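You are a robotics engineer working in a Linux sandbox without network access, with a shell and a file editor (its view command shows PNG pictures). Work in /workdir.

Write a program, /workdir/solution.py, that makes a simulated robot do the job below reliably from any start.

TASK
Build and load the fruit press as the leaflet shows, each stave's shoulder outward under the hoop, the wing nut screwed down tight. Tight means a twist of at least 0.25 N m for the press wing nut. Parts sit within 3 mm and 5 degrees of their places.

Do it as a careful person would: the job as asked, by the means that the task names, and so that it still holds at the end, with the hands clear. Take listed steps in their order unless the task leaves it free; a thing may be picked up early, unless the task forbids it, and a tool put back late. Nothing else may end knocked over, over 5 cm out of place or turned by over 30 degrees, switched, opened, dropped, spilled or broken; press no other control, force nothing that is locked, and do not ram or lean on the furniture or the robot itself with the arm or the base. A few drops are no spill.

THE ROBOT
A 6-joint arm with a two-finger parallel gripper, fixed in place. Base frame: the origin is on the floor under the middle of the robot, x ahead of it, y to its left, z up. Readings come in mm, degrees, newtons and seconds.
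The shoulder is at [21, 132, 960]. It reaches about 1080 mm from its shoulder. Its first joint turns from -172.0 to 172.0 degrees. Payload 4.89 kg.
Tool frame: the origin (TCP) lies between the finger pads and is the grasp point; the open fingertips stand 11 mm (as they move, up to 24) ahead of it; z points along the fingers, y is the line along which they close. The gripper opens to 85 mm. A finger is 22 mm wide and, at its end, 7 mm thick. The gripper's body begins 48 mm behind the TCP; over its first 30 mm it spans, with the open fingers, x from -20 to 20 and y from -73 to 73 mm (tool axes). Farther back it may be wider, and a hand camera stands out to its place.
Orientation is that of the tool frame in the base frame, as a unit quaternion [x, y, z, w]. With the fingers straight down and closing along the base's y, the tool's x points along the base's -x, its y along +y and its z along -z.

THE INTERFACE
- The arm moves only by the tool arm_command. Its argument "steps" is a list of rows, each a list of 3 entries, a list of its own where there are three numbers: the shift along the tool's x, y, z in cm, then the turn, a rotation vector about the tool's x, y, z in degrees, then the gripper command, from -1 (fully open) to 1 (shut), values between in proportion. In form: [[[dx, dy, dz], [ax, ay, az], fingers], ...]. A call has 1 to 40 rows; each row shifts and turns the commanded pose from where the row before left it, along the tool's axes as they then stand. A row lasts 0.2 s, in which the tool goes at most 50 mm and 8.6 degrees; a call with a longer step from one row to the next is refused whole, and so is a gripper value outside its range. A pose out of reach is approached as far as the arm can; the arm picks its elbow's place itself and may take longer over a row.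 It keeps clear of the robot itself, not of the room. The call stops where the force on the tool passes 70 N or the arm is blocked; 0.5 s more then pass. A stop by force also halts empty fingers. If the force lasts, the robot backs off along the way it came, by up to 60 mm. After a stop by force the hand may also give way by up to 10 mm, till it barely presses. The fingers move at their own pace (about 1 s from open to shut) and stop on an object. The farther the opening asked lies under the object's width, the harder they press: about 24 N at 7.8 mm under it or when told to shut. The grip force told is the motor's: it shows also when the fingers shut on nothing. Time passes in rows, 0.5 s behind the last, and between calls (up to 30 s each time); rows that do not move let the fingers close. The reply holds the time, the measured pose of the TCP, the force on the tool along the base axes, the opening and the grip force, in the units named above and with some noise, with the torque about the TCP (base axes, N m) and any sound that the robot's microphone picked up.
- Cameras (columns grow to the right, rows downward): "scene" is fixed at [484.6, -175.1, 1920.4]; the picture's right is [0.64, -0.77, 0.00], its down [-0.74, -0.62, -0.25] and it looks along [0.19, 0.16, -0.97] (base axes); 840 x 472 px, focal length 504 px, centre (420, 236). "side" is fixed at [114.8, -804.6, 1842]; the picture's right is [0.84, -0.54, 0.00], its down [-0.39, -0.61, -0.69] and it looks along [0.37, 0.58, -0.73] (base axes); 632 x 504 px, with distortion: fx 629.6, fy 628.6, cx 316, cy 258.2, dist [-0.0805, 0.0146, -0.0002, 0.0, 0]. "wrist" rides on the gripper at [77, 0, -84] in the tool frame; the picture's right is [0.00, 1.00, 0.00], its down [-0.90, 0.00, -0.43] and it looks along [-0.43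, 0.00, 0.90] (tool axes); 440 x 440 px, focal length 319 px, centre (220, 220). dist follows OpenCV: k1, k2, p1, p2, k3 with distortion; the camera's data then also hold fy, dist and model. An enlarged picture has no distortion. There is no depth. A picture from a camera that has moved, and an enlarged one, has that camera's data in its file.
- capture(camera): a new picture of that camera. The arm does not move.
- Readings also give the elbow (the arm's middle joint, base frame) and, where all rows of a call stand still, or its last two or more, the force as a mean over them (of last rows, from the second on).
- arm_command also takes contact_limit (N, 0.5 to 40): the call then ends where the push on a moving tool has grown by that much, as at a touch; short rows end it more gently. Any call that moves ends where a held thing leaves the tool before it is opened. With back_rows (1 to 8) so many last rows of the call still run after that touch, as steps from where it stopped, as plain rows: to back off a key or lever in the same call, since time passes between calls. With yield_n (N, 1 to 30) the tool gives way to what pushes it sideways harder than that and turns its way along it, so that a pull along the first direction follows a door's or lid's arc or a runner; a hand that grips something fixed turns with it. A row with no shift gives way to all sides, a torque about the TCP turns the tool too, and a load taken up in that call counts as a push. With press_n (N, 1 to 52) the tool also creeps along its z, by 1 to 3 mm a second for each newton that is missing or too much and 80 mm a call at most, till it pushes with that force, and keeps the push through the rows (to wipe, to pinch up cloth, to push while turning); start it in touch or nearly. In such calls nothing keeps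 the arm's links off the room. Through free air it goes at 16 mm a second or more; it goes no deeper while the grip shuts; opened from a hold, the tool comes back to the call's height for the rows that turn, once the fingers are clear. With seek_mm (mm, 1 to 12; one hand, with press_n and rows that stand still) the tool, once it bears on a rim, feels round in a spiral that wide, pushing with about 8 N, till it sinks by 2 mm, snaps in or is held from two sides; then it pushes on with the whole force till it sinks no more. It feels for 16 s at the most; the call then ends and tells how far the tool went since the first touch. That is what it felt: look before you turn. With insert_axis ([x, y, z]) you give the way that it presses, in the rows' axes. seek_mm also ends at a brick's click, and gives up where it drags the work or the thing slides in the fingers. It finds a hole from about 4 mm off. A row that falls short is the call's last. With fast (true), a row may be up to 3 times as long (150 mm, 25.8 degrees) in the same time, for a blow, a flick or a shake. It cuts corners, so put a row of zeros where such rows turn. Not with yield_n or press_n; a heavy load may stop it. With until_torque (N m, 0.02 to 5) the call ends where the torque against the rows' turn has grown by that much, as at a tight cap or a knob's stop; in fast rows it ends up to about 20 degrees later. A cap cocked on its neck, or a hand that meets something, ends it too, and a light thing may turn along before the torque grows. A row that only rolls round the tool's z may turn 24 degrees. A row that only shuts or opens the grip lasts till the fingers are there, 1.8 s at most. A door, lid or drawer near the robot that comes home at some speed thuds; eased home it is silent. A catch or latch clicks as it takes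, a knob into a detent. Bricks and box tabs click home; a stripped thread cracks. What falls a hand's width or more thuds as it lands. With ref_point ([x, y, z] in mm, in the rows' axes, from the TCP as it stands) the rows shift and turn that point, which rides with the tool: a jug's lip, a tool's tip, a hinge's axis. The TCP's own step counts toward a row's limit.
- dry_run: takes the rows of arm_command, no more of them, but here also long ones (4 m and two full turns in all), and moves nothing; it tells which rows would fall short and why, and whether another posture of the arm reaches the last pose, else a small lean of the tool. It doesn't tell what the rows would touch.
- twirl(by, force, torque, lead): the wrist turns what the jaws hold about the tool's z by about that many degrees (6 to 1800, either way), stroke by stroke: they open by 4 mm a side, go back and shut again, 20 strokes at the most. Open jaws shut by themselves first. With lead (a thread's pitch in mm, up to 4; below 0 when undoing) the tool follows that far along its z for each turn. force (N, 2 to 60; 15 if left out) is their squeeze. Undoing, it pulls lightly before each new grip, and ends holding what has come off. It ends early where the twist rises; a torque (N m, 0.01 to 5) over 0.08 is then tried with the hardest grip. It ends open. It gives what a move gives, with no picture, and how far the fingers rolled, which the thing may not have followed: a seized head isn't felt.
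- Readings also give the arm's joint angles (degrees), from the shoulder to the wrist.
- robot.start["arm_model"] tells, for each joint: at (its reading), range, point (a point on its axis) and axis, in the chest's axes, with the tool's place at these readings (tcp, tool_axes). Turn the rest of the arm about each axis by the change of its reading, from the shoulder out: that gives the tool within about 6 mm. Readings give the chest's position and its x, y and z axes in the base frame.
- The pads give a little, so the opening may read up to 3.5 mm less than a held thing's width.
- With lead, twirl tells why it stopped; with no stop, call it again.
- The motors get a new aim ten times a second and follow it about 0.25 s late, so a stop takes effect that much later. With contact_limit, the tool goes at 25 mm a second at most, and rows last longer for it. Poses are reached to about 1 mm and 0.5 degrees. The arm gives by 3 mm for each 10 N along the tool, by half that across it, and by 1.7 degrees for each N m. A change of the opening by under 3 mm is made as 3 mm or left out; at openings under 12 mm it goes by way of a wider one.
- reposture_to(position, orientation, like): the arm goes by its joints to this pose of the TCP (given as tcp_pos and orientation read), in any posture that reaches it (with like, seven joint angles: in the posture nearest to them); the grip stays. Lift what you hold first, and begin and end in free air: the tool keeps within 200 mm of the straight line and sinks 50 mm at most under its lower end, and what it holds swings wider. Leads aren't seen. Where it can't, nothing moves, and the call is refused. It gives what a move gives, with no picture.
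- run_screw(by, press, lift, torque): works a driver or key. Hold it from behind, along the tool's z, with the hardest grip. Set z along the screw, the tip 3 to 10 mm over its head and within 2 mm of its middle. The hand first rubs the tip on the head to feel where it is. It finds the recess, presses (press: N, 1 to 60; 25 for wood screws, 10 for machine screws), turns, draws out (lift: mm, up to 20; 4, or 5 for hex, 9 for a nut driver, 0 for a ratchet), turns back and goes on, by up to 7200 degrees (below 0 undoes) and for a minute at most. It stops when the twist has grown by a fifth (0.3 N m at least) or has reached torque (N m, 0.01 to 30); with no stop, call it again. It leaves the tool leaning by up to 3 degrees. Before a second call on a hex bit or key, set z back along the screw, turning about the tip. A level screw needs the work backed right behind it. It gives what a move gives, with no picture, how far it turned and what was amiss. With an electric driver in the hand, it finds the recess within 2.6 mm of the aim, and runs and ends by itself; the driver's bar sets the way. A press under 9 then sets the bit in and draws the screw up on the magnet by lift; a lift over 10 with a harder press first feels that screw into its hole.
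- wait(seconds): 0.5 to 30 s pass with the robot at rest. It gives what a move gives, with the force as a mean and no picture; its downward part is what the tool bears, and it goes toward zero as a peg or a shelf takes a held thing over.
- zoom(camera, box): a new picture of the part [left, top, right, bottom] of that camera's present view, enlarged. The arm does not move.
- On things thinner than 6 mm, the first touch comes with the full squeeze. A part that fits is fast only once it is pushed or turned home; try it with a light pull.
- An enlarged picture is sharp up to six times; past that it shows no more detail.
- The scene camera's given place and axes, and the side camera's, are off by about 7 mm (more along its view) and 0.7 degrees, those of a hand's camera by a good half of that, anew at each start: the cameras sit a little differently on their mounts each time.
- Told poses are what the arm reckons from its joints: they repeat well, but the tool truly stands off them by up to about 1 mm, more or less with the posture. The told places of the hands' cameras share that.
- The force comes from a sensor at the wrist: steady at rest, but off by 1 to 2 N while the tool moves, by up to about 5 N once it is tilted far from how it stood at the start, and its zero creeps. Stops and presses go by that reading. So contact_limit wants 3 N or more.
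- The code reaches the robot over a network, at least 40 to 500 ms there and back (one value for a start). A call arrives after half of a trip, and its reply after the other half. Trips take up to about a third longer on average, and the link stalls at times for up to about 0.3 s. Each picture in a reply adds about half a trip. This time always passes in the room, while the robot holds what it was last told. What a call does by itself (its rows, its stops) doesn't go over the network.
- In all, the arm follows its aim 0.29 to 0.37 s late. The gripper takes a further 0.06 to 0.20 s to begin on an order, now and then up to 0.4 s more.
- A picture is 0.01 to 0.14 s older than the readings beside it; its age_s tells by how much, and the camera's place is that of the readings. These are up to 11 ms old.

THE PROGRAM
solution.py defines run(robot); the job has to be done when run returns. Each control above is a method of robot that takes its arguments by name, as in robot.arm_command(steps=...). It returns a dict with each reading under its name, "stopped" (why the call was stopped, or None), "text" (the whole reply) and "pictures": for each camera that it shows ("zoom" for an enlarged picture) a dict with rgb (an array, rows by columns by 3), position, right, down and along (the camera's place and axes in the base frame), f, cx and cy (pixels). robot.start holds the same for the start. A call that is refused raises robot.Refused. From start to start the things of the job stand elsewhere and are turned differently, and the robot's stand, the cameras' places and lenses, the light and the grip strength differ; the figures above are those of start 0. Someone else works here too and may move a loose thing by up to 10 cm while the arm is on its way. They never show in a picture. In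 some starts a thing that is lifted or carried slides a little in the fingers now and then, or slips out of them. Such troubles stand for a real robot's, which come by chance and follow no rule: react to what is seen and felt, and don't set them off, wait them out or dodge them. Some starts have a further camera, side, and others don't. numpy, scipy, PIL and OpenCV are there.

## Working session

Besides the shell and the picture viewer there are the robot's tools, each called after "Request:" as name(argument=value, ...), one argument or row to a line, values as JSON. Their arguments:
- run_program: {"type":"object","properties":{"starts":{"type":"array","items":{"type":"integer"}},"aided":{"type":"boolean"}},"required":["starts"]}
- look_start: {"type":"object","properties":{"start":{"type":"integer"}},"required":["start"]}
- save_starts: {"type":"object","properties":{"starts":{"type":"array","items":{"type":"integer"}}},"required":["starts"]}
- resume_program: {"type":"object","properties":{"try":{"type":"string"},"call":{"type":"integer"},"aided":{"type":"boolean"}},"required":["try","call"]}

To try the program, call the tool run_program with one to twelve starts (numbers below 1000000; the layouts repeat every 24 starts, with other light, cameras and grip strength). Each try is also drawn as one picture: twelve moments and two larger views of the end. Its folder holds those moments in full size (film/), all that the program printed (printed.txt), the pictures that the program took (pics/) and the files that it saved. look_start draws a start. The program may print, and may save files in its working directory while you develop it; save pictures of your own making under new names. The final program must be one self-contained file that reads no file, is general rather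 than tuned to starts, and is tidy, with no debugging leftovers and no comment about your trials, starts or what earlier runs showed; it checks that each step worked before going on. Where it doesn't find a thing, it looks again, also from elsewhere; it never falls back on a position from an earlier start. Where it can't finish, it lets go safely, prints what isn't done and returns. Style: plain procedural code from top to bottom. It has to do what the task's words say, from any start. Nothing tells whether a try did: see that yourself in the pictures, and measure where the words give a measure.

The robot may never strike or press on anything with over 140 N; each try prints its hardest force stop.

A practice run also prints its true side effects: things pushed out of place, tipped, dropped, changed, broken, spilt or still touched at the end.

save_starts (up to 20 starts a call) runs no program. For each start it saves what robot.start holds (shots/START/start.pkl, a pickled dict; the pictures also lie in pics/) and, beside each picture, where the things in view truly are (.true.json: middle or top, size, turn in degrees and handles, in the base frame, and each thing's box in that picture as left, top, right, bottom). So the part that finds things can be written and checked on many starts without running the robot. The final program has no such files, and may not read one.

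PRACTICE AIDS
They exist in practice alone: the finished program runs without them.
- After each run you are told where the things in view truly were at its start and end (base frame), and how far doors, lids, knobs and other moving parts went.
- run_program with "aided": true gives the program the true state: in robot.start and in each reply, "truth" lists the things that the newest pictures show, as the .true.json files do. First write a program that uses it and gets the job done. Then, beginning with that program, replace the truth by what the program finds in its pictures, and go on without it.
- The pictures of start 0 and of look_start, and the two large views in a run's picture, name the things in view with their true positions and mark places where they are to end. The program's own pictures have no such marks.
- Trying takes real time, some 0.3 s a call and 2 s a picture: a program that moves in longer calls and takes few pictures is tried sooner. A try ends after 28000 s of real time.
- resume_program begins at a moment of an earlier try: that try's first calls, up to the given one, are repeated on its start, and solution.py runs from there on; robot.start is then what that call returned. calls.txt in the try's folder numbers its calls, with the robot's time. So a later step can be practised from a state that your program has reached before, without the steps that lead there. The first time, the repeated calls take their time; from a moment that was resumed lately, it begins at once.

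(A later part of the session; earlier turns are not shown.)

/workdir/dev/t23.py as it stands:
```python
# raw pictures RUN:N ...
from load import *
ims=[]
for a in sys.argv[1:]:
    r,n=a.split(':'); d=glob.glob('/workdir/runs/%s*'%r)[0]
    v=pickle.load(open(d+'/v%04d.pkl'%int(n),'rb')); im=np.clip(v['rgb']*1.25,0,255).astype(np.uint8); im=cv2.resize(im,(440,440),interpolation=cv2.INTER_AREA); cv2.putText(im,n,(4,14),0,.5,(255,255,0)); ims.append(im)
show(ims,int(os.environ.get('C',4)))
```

```bash
cd /workdir && ./lg 049_start74 '' 220 | grep -v 'CHECK True'
```

```text
#11 inspect_press 4s [5, 7, 9, 11] ['hoop [57.7 -18.7 29.7][-47.3 48.8 -22.2] s0.63'] 
#11 CHECK False stave [1. -1. 3.7][1.2 -0.7 -0.8] s0.42
#11 CHECK False stave [-3.6 -2.1 -1.7][0.1 3.4 -2.9] s0.36
#11 check_press None
#17 inspect 2s [789. 24.] [13, 15, 17] st80 ho68 st83 
#17 look_for_fallen None
#25 inspect_press 3s [19, 21, 23, 25] ['stave [60.1 21.6 2.8][19.5 3.6 5.] s0.89', 'stave [37.3 -51.9 2.6][-53.4 2.1 -4.3] s0.84', 'hoop [57.8 -18.8 29.3][-47.9 48.7 -22.5] s0.66'] 
#34 inspect_press 3s [28, 30, 32, 34] ['stave [60. 21.7 3.][19.5 3.6 5.1] s0.90', 'stave [36.9 -51.6 2.7][-53.1 2.5 -4.4] s0.85', 'hoop [57.7 -18.9 29.6][-47.7 48.8 -22.6] s0.66'] 
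#43 inspect_press 2s [37, 39, 41, 43] ['stave [60.1 21.6 3.][19.7 3.5 5.1] s0.89', 'stave [37.2 -51.2 2.7][-53. 2.5 -4.] s0.87', 'hoop [57.8 -18.7 29.6][-47.8 48.8 -22.5] s0.66'] 
#43 make_way 1s hoop [817.8 -18.9 812.3][-47.8 48.8 -22.5] s0.66 True
#43 make_way 4s hoop [817.8 -18.9 812.3][-47.8 48.8 -22.5] s0.66 True
#46 borne True ho 0.73 pre
#50 borne True ho 0.65 grip
#50 TAKE True hoop [817.5 -19. 812.3][-47.5 48.8 -22.4] s0.66 grip [29.4 -64.3 28.6][30. -30. 180.] w5 o19 c18.4 -> [615. 264.8 740.7][0. 0. 0.] w 4.9
#52 carry True 2.0s [644. 200. 781.]
#53 borne True ho 0.49 held
#53 held ho [0. 0. -0.][-0. 0. -0.] w 5.2 err 
#55 lower True [-0.1 -0.3 -0.6]
#65 inspect_press 1s [59, 61, 63, 65] ['stave [60.4 20.3 -0.][18.9 0. -0.] s0.79', 'stave [37.2 -51.7 0.][-52.9 -0. -0.] s0.86'] 
#67 borne True st 0.69 pre
#71 borne True st 0.84 grip
#71 TAKE True stave [821.2 20.3 782.7][19. -0.2 0.] s0.79 grip [-1.8 0. 105.5][-90. 0. 180.] w10 o32 c3.3 -> 0 w 9.9
#74 lower True [0.6 -0. -0.1]
#85 inspect_press 1s [79, 81, 83, 85] ['stave [37.5 -51.5 0.][-52.7 -0. -0.] s0.83'] 
#87 borne True st 0.89 pre
#91 borne True st 0.79 grip
#91 TAKE True stave [797.7 -51.8 782.7][-52.5 -0.1 0.] s0.83 grip [-1.8 0. 105.5][-90. 0. 180.] w10 o32 c3.3 -> 8 w 9.9
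#94 lower True [0.2 0. 0.2]
#104 inspect_press 1s [98, 100, 102, 104] [] 
#104 check_press None
#104 STEP the staves True
#108 inspect 1s [615. 265.] [106, 108] ho54 
#110 borne True ho 0.39 pre
#114 borne True ho 0.72 grip
#114 TAKE True hoop [615.7 264. 740.7][-2.4 0. 0.1] s0.55 grip [85. -0. 26.][-180. 0. -180.] w16 o38 c4.5 -> 0 w 15.9
#116 carry True 0.9s [760. -86. 924.]
#117 borne True ho 0.18 held
#117 held ho [0. -0. 0.][-0. 0. 0.] w 19.1 err 
#119 lower False [1.4 0.3 33.]
#121 borne True ho 0.12 held
#121 held ho [0. 0. -0.][0. 0. 0.] w 19.1 err 
#123 lower False [1. -0.5 32.3]
#125 borne True ho 0.11 held
#125 held ho [0. -0. -0.][0. 0. 0.] w 18.8 err 
#127 lower False [0.5 -0.4 32.6]
#129 borne True ho 0.21 held
#129 held ho [-0. 0. -0.][-0. 0. 0.] w 18.8 err 
#130 lower False [3.5 -1.1 36.4]
#132 borne True ho 0.16 held
#132 held ho [0. -0. 0.][-0. 0. -0.] w 18.3 err 
#134 lower False [1.9 -1. 33.9]
#136 borne True ho 0.12 held
#136 held ho [0. 0. -0.][-0. 0. 0.] w 18.8 err 
#138 lower False [0.7 -0.8 33.4]
#141 carry True 0.9s [700. 264. 779.]
#142 borne True ho 0.80 held
#142 held ho [-0. 0. -0.][0. 0. -0.] w 15.9 err 
#144 lower True [0.3 0.4 1.3]
#146 put_aside hoop [615.3 265.2 742.][0.3 0.6 0.2] s0.50
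#154 inspect_press 1s [148, 150, 152, 154] [] 
#154 check_press None
#158 inspect 1s [615. 265.] [156, 158] ho55 
#160 borne True ho 0.54 pre
#164 borne True ho 0.88 grip
#164 TAKE True hoop [616.8 264.9 740.6][0.4 0. -0.1] s0.55 grip [85. 0. 26.][-0. 0. 180.] w16 o38 c4.5 -> 0 w 15.9
#166 carry True 0.2s [761. -85. 923.]
#167 borne True ho 0.96 held
#167 held ho [-0. 0. -0.][-0. 0. 0.] w 15.9 err 
#169 lower True [0.2 -0. 3.9]
#175 STEP the hoop True
#175 END cpu 41
```

```bash
cd /workdir && grep -E '^#(11[2-9]) ' runs/049_start74/calls.log | cut -c1-200; cd dev; cat t19.py; python t23.py 049_start74:{114,117,121,167}
```

```text
#112 arm_ {'steps': 9, 'contact_limit': 5} t1060.8 p[701.1, 260.0, 766.7] F[1.0, -0.6, 0.8] T[0.1, 0.15, 0.03] w38.0/0.0  
#113 arm_ {'steps': 2} t1062.6 p[701.0, 260.0, 766.7] F[0.4, -0.6, 0.9] T[0.09, 0.12, -0.01] w15.9/20.8  
#114 capt {'camera': 'wrist'} tNone pNone FNone TNone wNone/None  
#115 arm_ {'steps': 33} t1071.1 p[731.8, -65.8, 934.3] F[-5.1, -4.6, 2.6] T[0.16, 0.13, 0.49] w16.8/20.8  
#116 arm_ {'steps': 6, 'contact_limit': 6.0} t1073.8 p[759.8, -86.3, 924.0] F[-2.2, -1.2, -0.4] T[0.16, 0.1, 0.32] w19.1/20.7  
#117 zoom {'camera': 'wrist', 'box': [10, 0, 430, 420]} tNone pNone FNone TNone wNone/None  
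#118 arm_ {'steps': 2, 'contact_limit': 6.0} t1075.2 p[760.9, -86.8, 922.0] F[-4.7, -3.4, 2.8] T[0.07, -0.02, 0.5] w19.1/21.1  
#119 arm_ {'steps': 27, 'contact_limit': 6.0} t1077.0 p[760.6, -87.3, 919.4] F[-1.5, -2.6, 2.2] T[0.12, 0.05, 0.33] w19.1/21.0 stopped in row 6: TOUCH 
from load import *
exec(source()); G=globals(); ims=[]
for a in sys.argv[1:]:
    r,n=a.split(':'); d=glob.glob('/workdir/runs/%s*'%r)[0]
    v=pickle.load(open(d+'/v%04d.pkl'%int(n),'rb')); job=v['job']; prepare_view(job,v)
    T=[{'kind':job['held']['kind'],'pose':held_pose(job)}]
    ims.append(overlay(v,T,G,int(os.environ.get('K',1))))
show(ims,4)
```

View /workdir/m0.png

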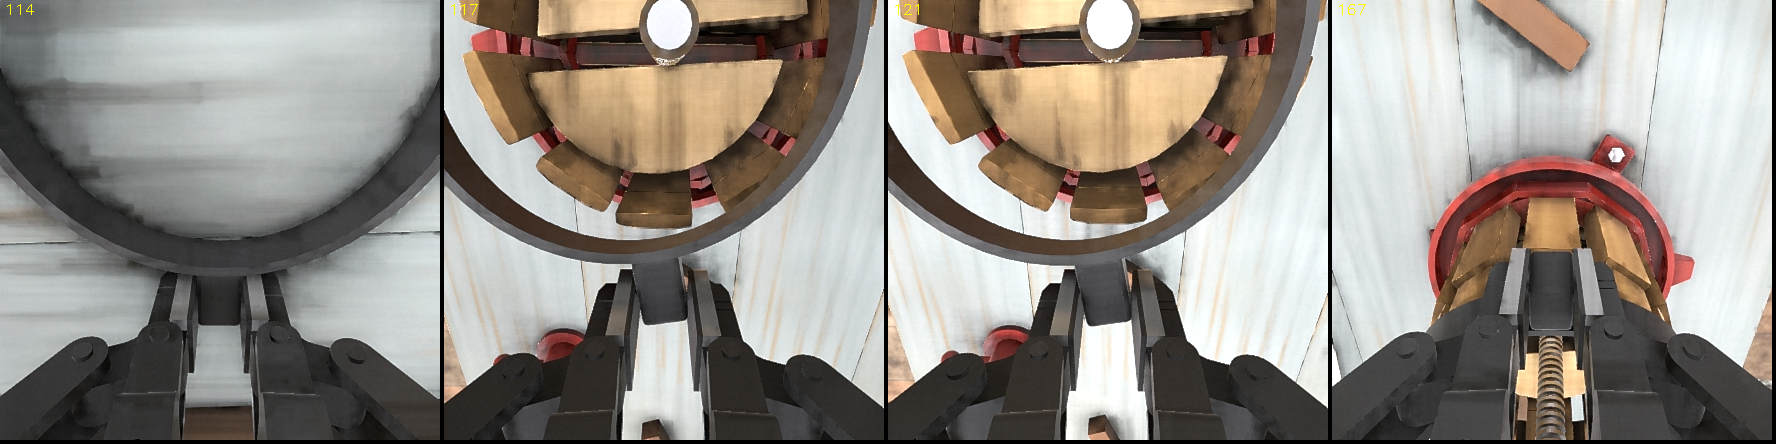

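```bash
cd /workdir; ls; wc -l src/*.py; cat src/a_head.py src/c_arm.py
```

```text
build.sh
dev
lf
lg
lib0.py
m0.png
m1.png
mont.py
pics
runs
shots
solution.py
src
start0
  147 src/a_head.py
  121 src/b_shapes.py
  129 src/c_arm.py
   79 src/d_cam.py
  131 src/e_fit.py
  317 src/f_find.py
  397 src/g_plan.py
  137 src/h_look.py
  483 src/i_steps.py
 1941 total
"""Builds and loads the fruit press in the order of its leaflet.

The wrist camera surveys the table and is calibrated on the press base. Every part is
then looked at again, gripped, measured in the hand, set down by touch and checked.
Lengths are in mm and angles in degrees; a pose is a 4 x 4 matrix in the robot's base frame,
turned so that x points at the table.
"""
import itertools
from collections import Counter

import cv2
import numpy as np
from scipy import ndimage
from scipy.spatial import ConvexHull, KDTree
from scipy.spatial.transform import Rotation

ORIGIN = np.zeros(3)
UP = np.array([0.0, 0.0, 1.0])

# The press. Its frame lies on the basket floor, at the spindle, with x along the rib.
FLOOR_OVER_TABLE = 42.0
POCKET_DEPTH = 16.0
SPINDLE_TOP = 136.0
SHOULDER = 78.0
THREAD_LEAD_IN = 5.0

# The leaflet's steps: the kind of part, how deep it sinks in, and each place and turn in the press's frame.
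STEPS = {
    "the pulp bundles": ("pulp bundle", POCKET_DEPTH, [((0, 29.5, 0), 90), ((0, -29.5, 0), 270)]),
    "the boards": ("board", 0, [((0, 31, 62), 90), ((0, -31, 62), 270)]),
    "the staves": ("stave", POCKET_DEPTH, [((64 * np.cos(np.radians(yaw)), 64 * np.sin(np.radians(yaw)), 0), yaw)
                                           for yaw in range(18, 360, 36)]),
    "the hoop": ("hoop", 25, [((0, 0, SHOULDER), 90)]),
    "the lower blocks": ("block", 0, [((21, 0, 76), 90), ((-21, 0, 76), 90)]),
    "the upper blocks": ("block", 0, [((0, 21, 98), 0), ((0, -21, 98), 0)]),
    "the wing nut": ("wing nut", THREAD_LEAD_IN, [((0, 0, SPINDLE_TOP - THREAD_LEAD_IN), 0)]),
}

# Groups of kinds: those that are never moved, that look alike, and that may stand in numbers.
FIXTURES = ("base", "spindle", "leaflet", "rack")
HALF_MOONS = ("pulp bundle", "board")
CROWD = ("pulp bundle", "stave", "block", "wing nut")

# The pitch and roll in which things may rest on the table.
UPRIGHT = [(0, 0)]
NUT_ON_SIDE = 113
LYING = {"pulp bundle": [(90, 0), (-90, 0)], "board": [(0, 0), (90, 0), (-90, 0)],
         "stave": [(90, 0), (-90, 0), (0, 90)], "wing nut": [(0, 180), (0, NUT_ON_SIDE)]}

# The arm swings to its right as far as the robot's mast, and farther with its elbow under the mast's head.
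MAST_SWING, MAST_SLOPE, MAST_HEAD = 107.0, 0.14, 1330.0

# The wrist camera in the tool frame.
CAMERA_PLACE = np.array([77.0, 0.0, -83.0])
CAMERA_AXES = np.array([[0.0, 1.0, 0.0], [-0.9027, 0.0, -0.4303], [-0.4303, 0.0, 0.9027]])
CAMERA_TILT = 25.5
CAMERA_FOCAL = 318.9
CAMERA_SIZE = 440

# How far a fit may move a pose, along and round its three axes.
MOUNT_SPREAD = (4.0, 4.0, 7.0, 0.5, 0.5, 0.5)
STANDING = (8.0, 8.0, 0.02, 0.01, 0.01, 30.0)
STACKED = (4.0, 4.0, 0.5, 0.5, 0.5, 6.0)
SEATED = (0.3, 0.3, 6.0, 1.0, 1.0, 1.0)
TUMBLED = (15.0, 15.0, 15.0, 20.0, 20.0, 20.0)

# Colours against the table's: log(R/G), log(B/G) and the range of the log of the brightness.
COLOURS = {"table": [(0.0, 0.0, -0.42, 0.2)], "dark": [(0.02, 0.01, -9.0, -0.62)],
           "white": [(0.05, -0.05, 0.1, 9.0)], "red": [(0.58, -0.02, -9.0, 9.0)],
           "pale": [(0.11, -0.18, -0.9, 9.0), (0.18, -0.27, 0.0, 9.0)],
           "oak": [(0.28, -0.37, -9.0, 0.1)], "brown": [(0.29, -0.2, -9.0, -0.15)]}
WOODS = ("pale", "oak", "brown")
# The colours that a known thing of a colour accounts for, where that is more than its own.
ACCOUNTS_FOR = {"oak": ("oak", "brown"), "white": ("white", "pale", "red", "brown"), "steel": ("dark",)}

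CELL = 4.0  # of the grid in which things are sought
FARTHEST = 1130.0  # from the robot, for a part
FULLY_OPEN = 85.0
RELEASE = 7.0  # by which the fingers open to let go
MOST_LEAN = 60.7  # of the fingers from straight down
LEAST_GAP = 0.4  # for the hand in the press
ROOM_TO_TAKE = 2.5  # for the hand on the table
TOUCH = 6.0  # N
TIGHT = 0.4  # N m
STROKE_START, STROKE_END = -130.0, 130.0  # the last joint's angles in turning the nut
FEELERS = ((0, 0), (0, 0), (2, 0), (-2, 0), (0, 1.6), (0, -1.6))  # shifts that are tried to find a seat


# ---------------------------------------------------------------- poses

def pose_from(rotation, place=ORIGIN):
    result = np.eye(4)
    result[:3, :3], result[:3, 3] = rotation.as_matrix(), place
    return result


def pose(place=ORIGIN, yaw=0.0, pitch=0.0, roll=0.0):
    return pose_from(Rotation.from_euler("ZYX", [yaw, pitch, roll], degrees=True), place)


def tool_pose(place, yaw=0.0, lean=0.0):
    """Fingers down; yaw points away from the camera, and the fingers lean that way."""
    return pose(place, yaw, 180.0 - lean)


def inverse(frame):
    return np.linalg.inv(frame)


def apply(frame, points):
    return np.asarray(points, float) @ frame[:3, :3].T + frame[:3, 3]


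def shifted(frame, shift):
    result = frame.copy()
    result[:3, 3] += shift
    return result


def nudged(frame, change):
    """The frame moved along and turned about its own axes by six numbers."""
    return frame @ pose_from(Rotation.from_rotvec(change[3:], degrees=True), change[:3])


def turn_between(first, second):
    return Rotation.from_matrix(first[:3, :3].T @ second[:3, :3]).as_rotvec(degrees=True)


def blend(first, second, share):
    result = nudged(first, np.r_[0, 0, 0, share * turn_between(first, second)])
    return shifted(result, share * (second[:3, 3] - first[:3, 3]))


def heading(vector):
    return float(np.degrees(np.arctan2(vector[1], vector[0])))


def direction(angle):
    return np.array([np.cos(np.radians(angle)), np.sin(np.radians(angle)), 0.0])


def wrapped(angle, period=360.0):
    return (angle + period / 2) % period - period / 2


def norm(vectors):
    return np.sqrt(np.einsum("...i,...i", vectors, vectors))


# ---------------------------------------------------------------- the arm

def measure_arm(start):
    """Link lengths from the arm model that the robot reports."""
    model = start["arm_model"]
    point, across = np.array(model["point"]), np.array(model["axis"][1])

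    def span(first, second):
        step = point[second] - point[first]
        return norm(step - across * (step @ across))

    return {"axis": point[0] + start["chest position"], "upper": span(1, 3), "fore": span(3, 4),
            "wrist": span(4, 6) ** 2 - ((point[6] - point[5]) @ model["axis"][6]) ** 2,
            "side": (point[6] - point[0]) @ across,
            "hand": (model["tcp"] - point[5]) @ model["axis"][6], "roll": model["range"][6][1], "front": 0.0}


def posture(arm, tool):
    """Where the arm's joints lie for a tool pose, the reach and the swing that are left, and the last joint's angle."""
    along = tool[:3, 2]
    knuckle = tool[:3, 3] - arm["hand"] * along
    offset = knuckle - arm["axis"]
    swing = heading(offset) - np.degrees(np.arcsin(min(1.0, arm["side"] / norm(offset[:2]))))
    across = direction(swing + 90)
    out = np.cross(along, across)
    out /= norm(out)
    wrist = knuckle - np.sqrt(arm["wrist"]) * out
    reach = wrist - arm["side"] * across - arm["axis"]
    length = norm(reach)
    foot = (length ** 2 + arm["upper"] ** 2 - arm["fore"] ** 2) / (2 * length)
    rise = np.sqrt(max(0.0, arm["upper"] ** 2 - foot ** 2))
    elbow = arm["axis"] + (foot * reach + rise * np.cross(reach, across)) / length
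    roll = np.degrees(np.arctan2(along @ np.cross(tool[:3, 0], out), -tool[:3, 0] @ out))
    limit = MAST_SWING + MAST_SLOPE * max(0.0, MAST_HEAD - elbow[2])
    return {"joints": np.array([elbow, arm["axis"] + reach, wrist, knuckle]), "roll": roll,
            "spare": arm["upper"] + arm["fore"] - length, "swing": wrapped(swing - arm["front"]) + limit}


def reachable(arm, tool, spare=4.0):
    stance = posture(arm, tool)
    return stance["spare"] > spare and stance["swing"] > 0 and abs(stance["roll"]) < arm["roll"] - 3


def grip_command(width):
    return float(np.clip(1 - 2 * width / FULLY_OPEN, -1, 1))


def fingertip(width):
    """How far the fingertips stand ahead of the TCP at an opening."""
    return np.sqrt(57.5 ** 2 - (width / 2 - 5.5) ** 2) - 33


def take_reading(job, reply):
    job["tool"] = job["frame"] @ pose_from(Rotation.from_quat(reply["orientation"]), reply["tcp_pos"])
    job["width"] = reply["grip_width"]
    job["twist"] = reply["wrist_torque"][2]
    return reply


def turn_frame(job, angle):
    """Turns the frame that the program works in about the robot's middle."""
    turn = pose(yaw=-angle)
    for name in ("frame", "tool", "aim"):
        job[name] = turn @ job[name]
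    job["arm"].update(axis=apply(turn, job["arm"]["axis"]), front=job["arm"]["front"] - angle)
    return turn


def move(job, path, step=45.0, **options):
    """Leads the tool through a list of poses. False where it touched something or fell short."""
    stops = [job["aim"]]
    for goal in path:
        start = stops[-1]
        count = int(np.ceil(max(norm(goal[:3, 3] - start[:3, 3]) / step, norm(turn_between(start, goal)) / 8, 1)))
        stops += [blend(start, goal, (k + 1) / count) for k in range(count)]
    stops.append(stops[-1])
    for first in range(0, len(stops) - 1, 40):
        part = stops[first:first + 41]
        rows = [[((inverse(a) @ b)[:3, 3] / 10).tolist(), turn_between(a, b).tolist(),
                 grip_command(job["opening"])] for a, b in zip(part, part[1:])]
        reply = take_reading(job, job["robot"].arm_command(steps=rows, **options))
        if reply["stopped"] or "out of reach" in reply["text"]:
            if "left the tool" in reply["text"]:
                set_grip(job, 0)
            job["aim"] = job["tool"]
            return False
        job["aim"] = part[-1]
    if not options:
        gap = norm(job["tool"][:3, 3] - job["aim"][:3, 3])
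        job["aim"] = blend(job["aim"], job["tool"], 1.0 if gap > 3 else 0.3)
    return True


def set_grip(job, opening):
    job["opening"] = opening
    rows = [[[0, 0, 0], [0, 0, 0], grip_command(opening)]] * 2
    take_reading(job, job["robot"].arm_command(steps=rows))


def swing_path(arm, start, goal):
    """Poses from one place in free air to another, turning the way that the last joint allows."""
    ends = [frame[:3, 3] - arm["axis"] for frame in (start, goal)]
    rolls = [posture(arm, frame)["roll"] for frame in (start, goal)]
    swings = [heading(end) for end in ends]
    plain = [pose(yaw=-swing) @ nudged(frame, [0, 0, 0, 0, 0, -roll])
             for frame, swing, roll in zip((start, goal), swings, rolls)]
    count = int(max(norm(ends[1] - ends[0]) / 42, abs(rolls[1] - rolls[0] - swings[1] + swings[0]) / 7)) + 1
    path = []
    for share in np.arange(1, count) / count:
        swing, roll, radius, height = np.array([1 - share, share]) @ [
            [swing, roll, norm(end[:2]), end[2]] for swing, roll, end in zip(swings, rolls, ends)]
        frame = nudged(pose(yaw=swing) @ blend(*plain, share), [0, 0, 0, 0, 0, roll])
        frame[:3, 3] = arm["axis"] + radius * direction(swing) + height * UP
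        path.append(drawn_in(arm, frame))
    return path + [goal]


def drawn_in(arm, tool, spare=4.0):
    """The pose, pulled toward the robot and away from its mast as far as it takes to be within reach."""
    while True:
        stance, outward = posture(arm, tool), heading(tool[:3, 3] - arm["axis"])
        if stance["spare"] < spare:
            tool = shifted(tool, (stance["spare"] - spare - 0.5) * direction(outward))
        elif stance["swing"] < 0:
            tool = shifted(tool, 4 * direction(outward + 90))
        else:
            return tool
```

```bash
cd /workdir; cat src/i_steps.py
```

```text
# ---------------------------------------------------------------- taking and setting down

def holding(job):
    """Whether the fingers still hold the thing as they took it."""
    if job["held"] and abs(job["width"] - job["held"]["width"]) > max(4.0, job["held"]["width"] / 4):
        job["held"] = None
    return job["held"] is not None


def held_pose(job):
    return job["tool"] @ inverse(job["held"]["grip"])


def borne_out(job, thing, view, least=0.45):
    """False where a picture shows the place that a thing should be in, but not the thing."""
    cover(job["things"], [view], thing)
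    found = best_fit(thing["kind"], [thing["pose"]], [view], (2, 2, 1, 1, 1, 3), (3, 2, 1))
    return found["sights"] < 0.25 or found["score"] > least


def measure_held(job, pushed=False):
    """Looks by its ends how far the held thing has sunk, drooped or been pushed round. False where nothing fits."""
    start = {"kind": job["held"]["kind"], "pose": held_pose(job)}
    view = take_view(job, middle_of(start), SHAPES[start["kind"]]["radius"] + 15)
    points, normals, image = silhouette_edges(start, view)
    ends = (abs(normals[:, 1]) > 0.4) & in_sight(view, points)
    points, normals = apply(inverse(start["pose"]), points[ends]), normals[ends]
    pads, up = job["tool"] @ pose((0, 0, fingertip(job["width"]) - 8)), way_out(job["tool"])
    pads[:3, 0], pads[:3, 2] = np.cross(up, pads[:3, 1]), -up
    lever, scale = apply(inverse(pads), middle_of(start))[0], scale_at(view, middle_of(start))
    sag, droop = (0.3, 3.0) if pushed else (3.0, -np.copysign(3.0, lever) if abs(lever) > 8 else 0.02)
    slack = 3.0 if start["kind"] != "stave" else 0.8 if pushed else 1.8

    def edges(thing, _):
        return apply(thing["pose"], points), normals, image

    def match(thing):
        falls = find_edges(view, *edges(thing, view), slack * scale, max(2.0, 0.6 * scale))[1]
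        return np.mean(np.minimum(falls / 0.15, 1))

    best, most = start, max(0.4, match(start) + 0.2) if len(points) > 3 else 1.0
    for down, about in ((0, 0), (2, 0), (4, 0), (0, 2), (2, 2), (0, -2 if pushed else 4)) if most < 1 else ():
        thing = dict(start, pose=pads @ pose((0, 0, down * sag), pitch=about * droop) @ inverse(pads) @ start["pose"])
        fit(thing, [view], (0.02, 0.02, sag, 0.02, abs(droop), 0.02), (4, 2.5, 1.5, 1), edges, about=pads)
        if match(thing) > most:
            best, most = thing, match(thing) + 0.05
    job["held"]["grip"] = inverse(best["pose"]) @ job["tool"]
    return borne_out(job, best, view)


def trimmed(job, goal, point):
    """The goal, shifted by as much as a point that rides with the tool lags behind its aim."""
    return shifted(goal, (apply(job["aim"], point) - apply(job["tool"], point)).clip(-2, 2))


def take(job, thing, plan):
    """Grips a thing, with a look before and after. False where it wasn't there, or isn't in the fingers as planned."""
    tool = plan["tool"]
    job["opening"] = plan["opening"]
    if not (travel(job, column(job, tool, [80])[0]) and borne_out(job, thing, take_view(job), thing["score"] / 2)):
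        return False
    move(job, column(job, tool, (55, 35)), step=20)
    if move(job, [trimmed(job, tool, ORIGIN)], step=5, contact_limit=5):
        set_grip(job, 0)
        miss = np.r_[(inverse(tool) @ job["tool"])[:3, 3], turn_between(tool, job["tool"])] * (1, 0, 1, 0, 1, 0)
        grip = nudged(plan["grip"], miss)
        if abs(job["width"] - plan["width"]) < 4:
            thing["pose"] = job["tool"] @ inverse(grip)
            if thing.get("doubted") or borne_out(job, thing, take_view(job)):
                job["held"] = dict(plan, grip=grip, moves=thing.get("moves", 0) + 1)
                forget(job, thing)
                return True
            thing["doubted"] = True
        set_grip(job, plan["opening"])
    move(job, column(job, job["aim"], (20, 50, 80)), step=20)
    return False


def let_go(job):
    """Opens the fingers a little and draws the hand up; gives the thing as it was left."""
    thing = {"kind": job["held"]["kind"], "pose": held_pose(job), "moves": job["held"]["moves"], "score": 0.5}
    set_grip(job, min(FULLY_OPEN, job["width"] + RELEASE))
    job["held"] = None
    job["things"].append(thing)
    move(job, column(job, job["aim"], (8, 20, 40, 70, 100)), step=20)
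    return thing


def let_tip(job):
    """Loosens the grip on a tilted thing and draws the hand back low, so that the upper finger tips it upright."""
    place = apply(held_pose(job), SHAPES[job["held"]["kind"]]["middle"])
    set_grip(job, job["width"] + RELEASE - 1)
    job["held"] = None
    low = shifted(job["aim"], -np.clip(lowest_finger(job["tool"], job["width"]) - job["table"] - 2, 0, 5) * UP)
    back = way_back(low)
    move(job, [shifted(low, 0.1 * back), shifted(low, 0.45 * back), shifted(low, back + 10 * UP)], step=2.5)
    move(job, [shifted(job["aim"], 100 * UP)], step=20)
    inspect(job, place, (-80, 0, 80), 300)


def lower(job, goal, entry):
    """Lowers the held thing till it bears. True where that is on the goal, and not on the rim of its entry."""
    tool = goal @ job["held"]["grip"]
    foot = inverse(job["held"]["grip"])[:3, 3]
    over = max(entry + 4, held_pose(job)[2, 3] - goal[2, 3] - 3)
    if move(job, [trimmed(job, shifted(tool, over * UP), foot)], step=5, contact_limit=TOUCH):
        tool = trimmed(job, tool, foot)
        move(job, [shifted(tool, (entry + 3) * UP), shifted(tool, -15 * UP)], step=2, contact_limit=TOUCH)
    return holding(job) and held_pose(job)[2, 3] - goal[2, 3] < (9.0 if entry != THREAD_LEAD_IN else 3.5)


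def waiting_pose(job, goal):
    """Where the held thing is measured before it goes in: over its goal, or a stave out where its foot shows."""
    frame = shifted(goal["pose"], (goal["entry"] + 12) * UP + goal["door"])
    tool = frame @ job["held"]["grip"]
    rise = lowest_safe(job, tool, 4, obstacles(job)) - tool[2, 3] if norm(goal["door"]) else 0
    return shifted(frame, max(0, rise) * UP)


def set_down(job, goal):
    """Carries the held thing to a goal and feels for its seat there. False where it finds none or is lost."""
    frame = goal["pose"]
    if norm(held_pose(job)[:3, 3] - frame[:3, 3]) < 6 and norm(turn_between(held_pose(job), frame)) < 8:
        move(job, [shifted(job["aim"], 4 * UP)])
        return holding(job) and lower(job, frame, 0.0)
    for _ in range(3):
        if carry(job, waiting_pose(job, goal)):
            break
        if holding(job):
            move(job, column(job, job["aim"], [15]), step=10)
        if not holding(job):
            return False
        measure_held(job, True)
    else:
        return False
    for tried, (ahead, aside) in enumerate(FEELERS):
        if not holding(job):
            break
        sure = measure_held(job, tried > 0) or job["held"]["moves"] > 3
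        if "place" in goal and not sure or goal["threaded"] and lean_of(frame @ job["held"]["grip"]) > 3:
            break
        along = np.cross((frame @ job["held"]["grip"])[:3, 1], UP)
        if lower(job, shifted(frame, ahead * along + aside * np.cross(UP, along)), goal["entry"]):
            return True
        if holding(job):
            back = waiting_pose(job, goal) @ job["held"]["grip"]
            raised = shifted(job["aim"], max(5, back[2, 3] - job["aim"][2, 3]) * UP)
            move(job, [raised, shifted(back, (raised[2, 3] - back[2, 3]) * UP)], step=10)
    return False


def lower_blind(job):
    """Lowers the hand straight down till what it holds bears on something."""
    move(job, [shifted(job["aim"], (job["table"] + 10 - job["aim"][2, 3]) * UP)], step=5, contact_limit=4)


def put_aside(job):
    """Stands the held thing on a free spot of the table, or failing that lets it go where it bears."""
    thing = {"kind": job["held"]["kind"], "pose": held_pose(job)}
    points = obstacles(job)
    spot = next((spot for attitude in (pose(), laid_flat(job, thing["kind"], thing["pose"]))
                 for spot in free_spots(job, thing, attitude) if room_to_set(job, spot, job["held"], points) > 8), None)
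    if not (spot and set_down(job, spot)) and holding(job):
        lower_blind(job)
    return let_go(job) if holding(job) else None


def drag(job, thing, tool, shift):
    """Presses the shut fingers on a fallen thing, draws it over the table and looks for it anew."""
    job["opening"] = 0
    travel(job, column(job, tool, [60])[0])
    move(job, column(job, tool, [20]), step=20)
    if not move(job, [shifted(tool, -12 * UP)], step=3, contact_limit=TOUCH):
        move(job, [job["aim"]] * 4 + [shifted(job["aim"], shift)], step=3, press_n=6)
        job["aim"] = job["tool"]
        move(job, [shifted(job["aim"], 8 * UP + 12 * shift / norm(shift))], step=5)
    move(job, column(job, job["aim"], (20, 50, 80)), step=20)
    thing["pose"] = shifted(thing["pose"], shift)
    inspect(job, middle_of(thing), (-80, 0, 80), 300)


def look_for_fallen(job, grip):
    """Looks for a part that has slipped out of a grip, and whether it has upset the press."""
    below, lost = np.r_[job["tool"][:2, 3], job["table"] + 45], job["tool"] @ inverse(grip["grip"])
    if job["width"] > 3:
        lower_blind(job)
        set_grip(job, min(FULLY_OPEN, job["width"] + RELEASE))
    move(job, column(job, job["aim"], (20, 60, 100)), step=20)
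    if norm(below - job["press"][:3, 3]) < 150:
        check_press(job)
    inspect(job, below, (-80, 0, 80), 330)
    if short_of(job, [grip["kind"]]):
        survey(job)
    for thing in job["things"]:
        if thing["kind"] == grip["kind"] and is_loose(thing):
            name_top(thing, lost)


def carry_out(job, thing, plan):
    """Takes a thing to the plan's goal and checks it there."""
    if not take(job, thing, plan):
        return
    if not in_press(job, thing) and not (thing["kind"] == "stave" and stands(thing)):
        slide_out(job)
    goal = plan["goal"]
    if not set_down(job, goal) or goal["threaded"] and not start_nut(job):
        if not (holding(job) and put_aside(job)):
            look_for_fallen(job, plan)
        elif "place" in goal:
            check_press(job)
    elif goal["threaded"]:
        job["tight"] = screw_down(job)
        job["things"].append(dict(thing, place=goal["place"], pose=goal["pose"]))
    elif goal["tilted"]:
        let_tip(job)
    else:
        thing = let_go(job)
        if "place" in goal:
            thing.update(place=goal["place"], goal=goal["pose"], pose=goal["pose"])
            check_place(job, thing)


# ---------------------------------------------------------------- checking the press

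def near_enough(thing, limit=2.8, angle=4.5):
    """Whether a part lies on its goal, to within a distance and an angle."""
    error = middle_of(thing) - apply(thing["goal"], SHAPES[thing["kind"]]["middle"])
    return norm(error[:2]) < limit and error[2] < 4 and norm(turn_between(thing["goal"], thing["pose"])) < angle


def in_place(job, thing, views):
    """Checks that the views show a part at its goal; if they don't, it counts as loose again."""
    name, goal = thing["kind"], thing["goal"]
    cover(job["things"], views, thing)
    found = best_fit(name, [goal], views, SEATED if name == "stave" else STACKED, (4, 3, 2, 1.5, 1))
    if found["score"] < 0.75 and name not in ("stave", "hoop"):
        guesses = [goal @ pose((x, y, 0), yaw) for x in (-5, 5) for y in (-5, 5) for yaw in (-12, 0, 12)]
        found = max(found, best_fit(name, guesses, views, STACKED, (7, 5, 3, 2, 1.5, 1)), key=score_of)
    limit = 2.6 if name in ("stave", "hoop") or thing["moves"] > 3 else 2.3 if name == "block" else 1.8
    least, angle = (0.2, 4.5) if name == "hoop" else (0.5, 3.5)
    there = found["score"] > least and near_enough(dict(found, goal=goal), limit, angle)
    if found["sights"] > 0.5 and not there:
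        thing.update(found, left=thing.pop("place"))


def check_place(job, thing):
    """Looks at a part that has just been set in the press; at the staves, once they all stand."""
    if thing["kind"] != "stave":
        in_place(job, thing, press_views(job, middle_of(thing)[2] - job["press"][2, 3], (-50, 50)))
    elif thing["place"][0] not in steps_to_do(job):
        check_press(job)


def check_press(job):
    """Looks whether the parts that went into the press last are still in their places."""
    views, begun = inspect_press(job), [step for step in STEPS if filled(job, step)]
    for thing in [thing for thing in job["things"] if "place" in thing and thing["place"][0] == begun[-1]]:
        in_place(job, thing, views)


# ---------------------------------------------------------------- the wing nut

def round_spindle(job, tool, angle):
    """Poses that take the tool round the spindle by an angle, clockwise as seen from above."""
    parts = np.linspace(0, angle, int(abs(angle) / 4.7) + 2)[1:]
    return [job["press"] @ pose(yaw=-part) @ inverse(job["press"]) @ tool for part in parts]


def stroke(job):
    """Presses on the nut and turns it as far as the wrist goes. False where the twist rises first."""
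    angle = STROKE_END - posture(job["arm"], job["tool"])["roll"]
    return move(job, round_spindle(job, job["aim"], angle), press_n=6, until_torque=0.15)


def start_nut(job):
    """Turns the held nut on to the thread, and tries with a light pull whether it has caught."""
    for _ in range(3):
        if stroke(job):
            if not move(job, [shifted(job["aim"], 9 * UP)], step=1, contact_limit=11):
                return holding(job)
        elif holding(job):
            move(job, round_spindle(job, job["aim"], STROKE_START - posture(job["arm"], job["tool"])["roll"]))
        if not (holding(job) and move(job, [shifted(job["aim"], 25 * UP)], step=5, contact_limit=11)
                and set_down(job, job["held"]["goal"])):
            break
    return False


def grip_anew(job):
    """Lets go of the nut, turns back over its wings by half a turn and grips it again."""
    tool = tool_pose((*job["press"][:2, 3], job["tool"][2, 3]), heading(job["tool"][:3, 0]))
    set_grip(job, job["held"]["width"] + 10)
    job["aim"] = job["tool"]
    raised = shifted(job["aim"], 28 * UP)
    move(job, [raised, raised, round_spindle(job, raised, -90)[-1], shifted(tool, 28 * UP)], step=15)
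    move(job, [trimmed(job, tool, ORIGIN)], step=5, contact_limit=TOUCH)
    set_grip(job, 0)


def tighten(job):
    """Turns on degree by degree till the nut bears the twist wanted."""
    for _ in range(20):
        move(job, round_spindle(job, job["aim"], 1.0))
        if job["twist"] > TIGHT:
            return True
    return False


def screw_down(job):
    """Screws the started nut down on the blocks, tightens it and lets go. False where it isn't tight."""
    top, tight = job["tool"][2, 3], False
    for _ in range(24):
        if posture(job["arm"], job["tool"])["roll"] > STROKE_END - 90:
            grip_anew(job)
        tight = holding(job) and not stroke(job) and tighten(job)
        if tight or not holding(job):
            break
    down = top - job["tool"][2, 3]
    set_grip(job, job["width"] + 14)
    job["held"], job["aim"] = None, job["tool"]
    move(job, column(job, job["aim"], (10, 30, 60)), step=20)
    return tight and down > 6


# ---------------------------------------------------------------- the leaflet's steps

def filled(job, step):
    """The numbers of a step's places that hold their part."""
    return [thing["place"][1] for thing in job["things"] if "place" in thing and thing["place"][0] == step]


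def steps_to_do(job):
    return [step for step, (_, _, places) in STEPS.items() if len(filled(job, step)) < len(places)]


def open_goals(job, step):
    """The goals for the places of a step that are still empty."""
    name, entry, places = STEPS[step]
    done, goals = filled(job, step), []
    for index, place in enumerate(places):
        if index in done:
            continue
        frame, turns = job["press"] @ pose(*place), [0]
        goal = make_goal(frame, 0.5, entry=entry, place=(step, index))
        if name == "stave":
            before, after = ((index + side) % len(places) in done for side in (-1, 1))
            goal.update(cost=1.5 - 0.7 * (before or after), facing=0.4 * (before - after) * frame[:3, 1],
                        door=30 * frame[:3, 0])
        elif name == "wing nut":
            tool = frame @ tool_pose(ORIGIN)
            turn = posture(job["arm"], tool)["roll"] - STROKE_START
            turns = [turn, turn + 180]
            goal.update(cost=5, facing=-5 * (pose(yaw=turn) @ tool)[:3, 0], threaded=True)
        elif name in ("hoop", "block"):
            turns = [0, 180]
        goals += [dict(goal, pose=frame @ pose(yaw=turn)) for turn in turns]
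    return goals


def plan_aside(job, thing, *ignored):
    """A plan that stands a thing on a free spot, or else lays it there on its side."""
    plan = plan_move(job, thing, free_spots(job, thing, pose()), *ignored)
    if plan or stands(thing):
        return plan
    attitude = pose(roll=NUT_ON_SIDE) if thing["pose"][2, 2] < -0.9 else laid_flat(job, thing["kind"], thing["pose"])
    spots = free_spots(job, thing, attitude)
    for spot in spots:
        spot["cost"] += 4 * spot["pose"][:3, 2] @ direction(heading(spot["pose"][:3, 3])) + 4
    return plan_righting(job, thing, *ignored) or plan_move(job, thing, spots, *ignored)


def in_the_way(job, plan, others):
    """Those of the others that leave the hand no room to carry out a plan."""
    return [other for other in others if room_to_take(job, plan, points_of(other))[0] <= ROOM_TO_TAKE
            or room_to_set(job, plan["goal"], plan, points_of(other)) <= LEAST_GAP]


def make_way(job, thing, goals, depth=0):
    """A thing to set aside, with its plan: the one that can't be put in as it stands, or one in its way."""
    others = [other for other in job["things"] if is_loose(other) and other is not thing]
    wish = plan_move(job, thing, goals, *others)
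    crowded = wish and any(room_to_set(job, wish["goal"], wish, points_of(other)) <= LEAST_GAP for other in others)
    if not (crowded or wish and thing.get("moves", 0) > 1) and (plan := plan_aside(job, thing)):
        return thing, plan
    wish = wish or plan_aside(job, thing, *others)
    for other in in_the_way(job, wish, others) if wish and depth < 2 else ():
        if study(job, other) and (found := make_way(job, other, [], depth + 1))[1]:
            return found
    return thing, None


def free_up(job, thing, goals):
    """Rights a thing that can't be put in as it lies, moves it into the open, or clears the way to it."""
    moved, plan = make_way(job, thing, goals)
    if plan:
        carry_out(job, moved, plan)
    elif is_known(job, thing) and (plan := plan_drag(job, thing)):
        drag(job, thing, *plan)


def clear_round_press(job):
    """Sets aside those parts that the hand could not take once the basket stands."""
    basket = np.vstack([apply(job["press"] @ pose(*place), SHAPES[name]["surface"])
                        for name, _, places in list(STEPS.values())[:4] for place in places])

    def hemmed_in(thing):
        return (thing["kind"] in ("block", "wing nut") and norm(middle_of(thing) - job["press"][:3, 3]) < 200
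                and all(room_to_take(job, grip, basket)[0] <= 5 for grip in grips_for(job, thing) if grip["cost"] < 3))

    for _ in range(6):
        thing = next(filter(hemmed_in, job["things"]), None)
        if thing and study(job, thing):
            free_up(job, thing, [])


def next_part(job, name):
    """The loose part of a kind to take next: the uppermost in the press, else the nearest that gave no trouble."""
    def order(thing):
        if in_press(job, thing):
            return 0, -middle_of(thing)[2]
        return 1 + thing.get("tries", 0), norm(middle_of(thing) - job["press"][:3, 3])

    return min((thing for thing in job["things"] if thing["kind"] == name and is_loose(thing)), key=order, default=None)


def work_on(job, step, thing):
    """Makes one try at putting a part in a place of a step."""
    thing["tries"] = thing.get("tries", 0) + 1
    goals = open_goals(job, step) if thing["pose"][2, 2] > 0.95 else []
    for goal in goals:
        goal["cost"] += norm(goal["pose"][:3, 3] - thing["pose"][:3, 3]) / (5 if in_press(job, thing) else 200)
    goals.sort(key=lambda goal: goal["cost"])
    if plan := plan_move(job, thing, goals):
        carry_out(job, thing, plan)
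    elif "left" in thing and near_enough(thing):
        thing["place"] = thing["left"]
    elif thing["tries"] > 1 or next_part(job, thing["kind"]) is thing:
        free_up(job, thing, goals)
    if thing["tries"] > 3 and is_loose(thing):
        forget(job, thing)


def build(job):
    """Keeps working on the first step that has an empty place, till none is left or one won't come right."""
    tries, surveys = Counter(), Counter()
    while steps := steps_to_do(job):
        step, (name, _, places) = steps[0], STEPS[steps[0]]
        if tries[step] > 20 + 5 * len(places) or surveys[step] > 5:
            return
        if name == "stave" and not tries[step]:
            clear_round_press(job)
        tries[step] += 1
        thing = next_part(job, name)
        if not thing:
            surveys[step] += 1
            survey(job, (0, 40, -40)[surveys[step] % 3])
            inspect_press(job)
        elif study(job, thing):
            work_on(job, step, thing)


def run(robot):
    job = {"robot": robot, "arm": measure_arm(robot.start), "frame": np.eye(4), "opening": FULLY_OPEN,
           "cast": np.zeros(2), "things": [], "held": None, "tight": False, "chance": np.random.default_rng(0)}
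    take_reading(job, robot.start)
    job["aim"] = job["tool"]
    try:
        if find_press(job):
            survey(job)
            if short_of(job, GRIPS):
                survey(job, 40)
            build(job)
    except robot.Refused as refusal:
        print("The robot refused a call:", refusal)
        job["aim"] = job["tool"]
    if job["held"]:
        lower_blind(job)
        let_go(job)
    move(job, column(job, job["aim"], [80]))
    undone = steps_to_do(job) + ([] if job["tight"] else ["tightening the nut"])
    print("Not done: " + ", ".join(undone) + "." if undone else "The press is built and loaded, and its nut is tight.")
```

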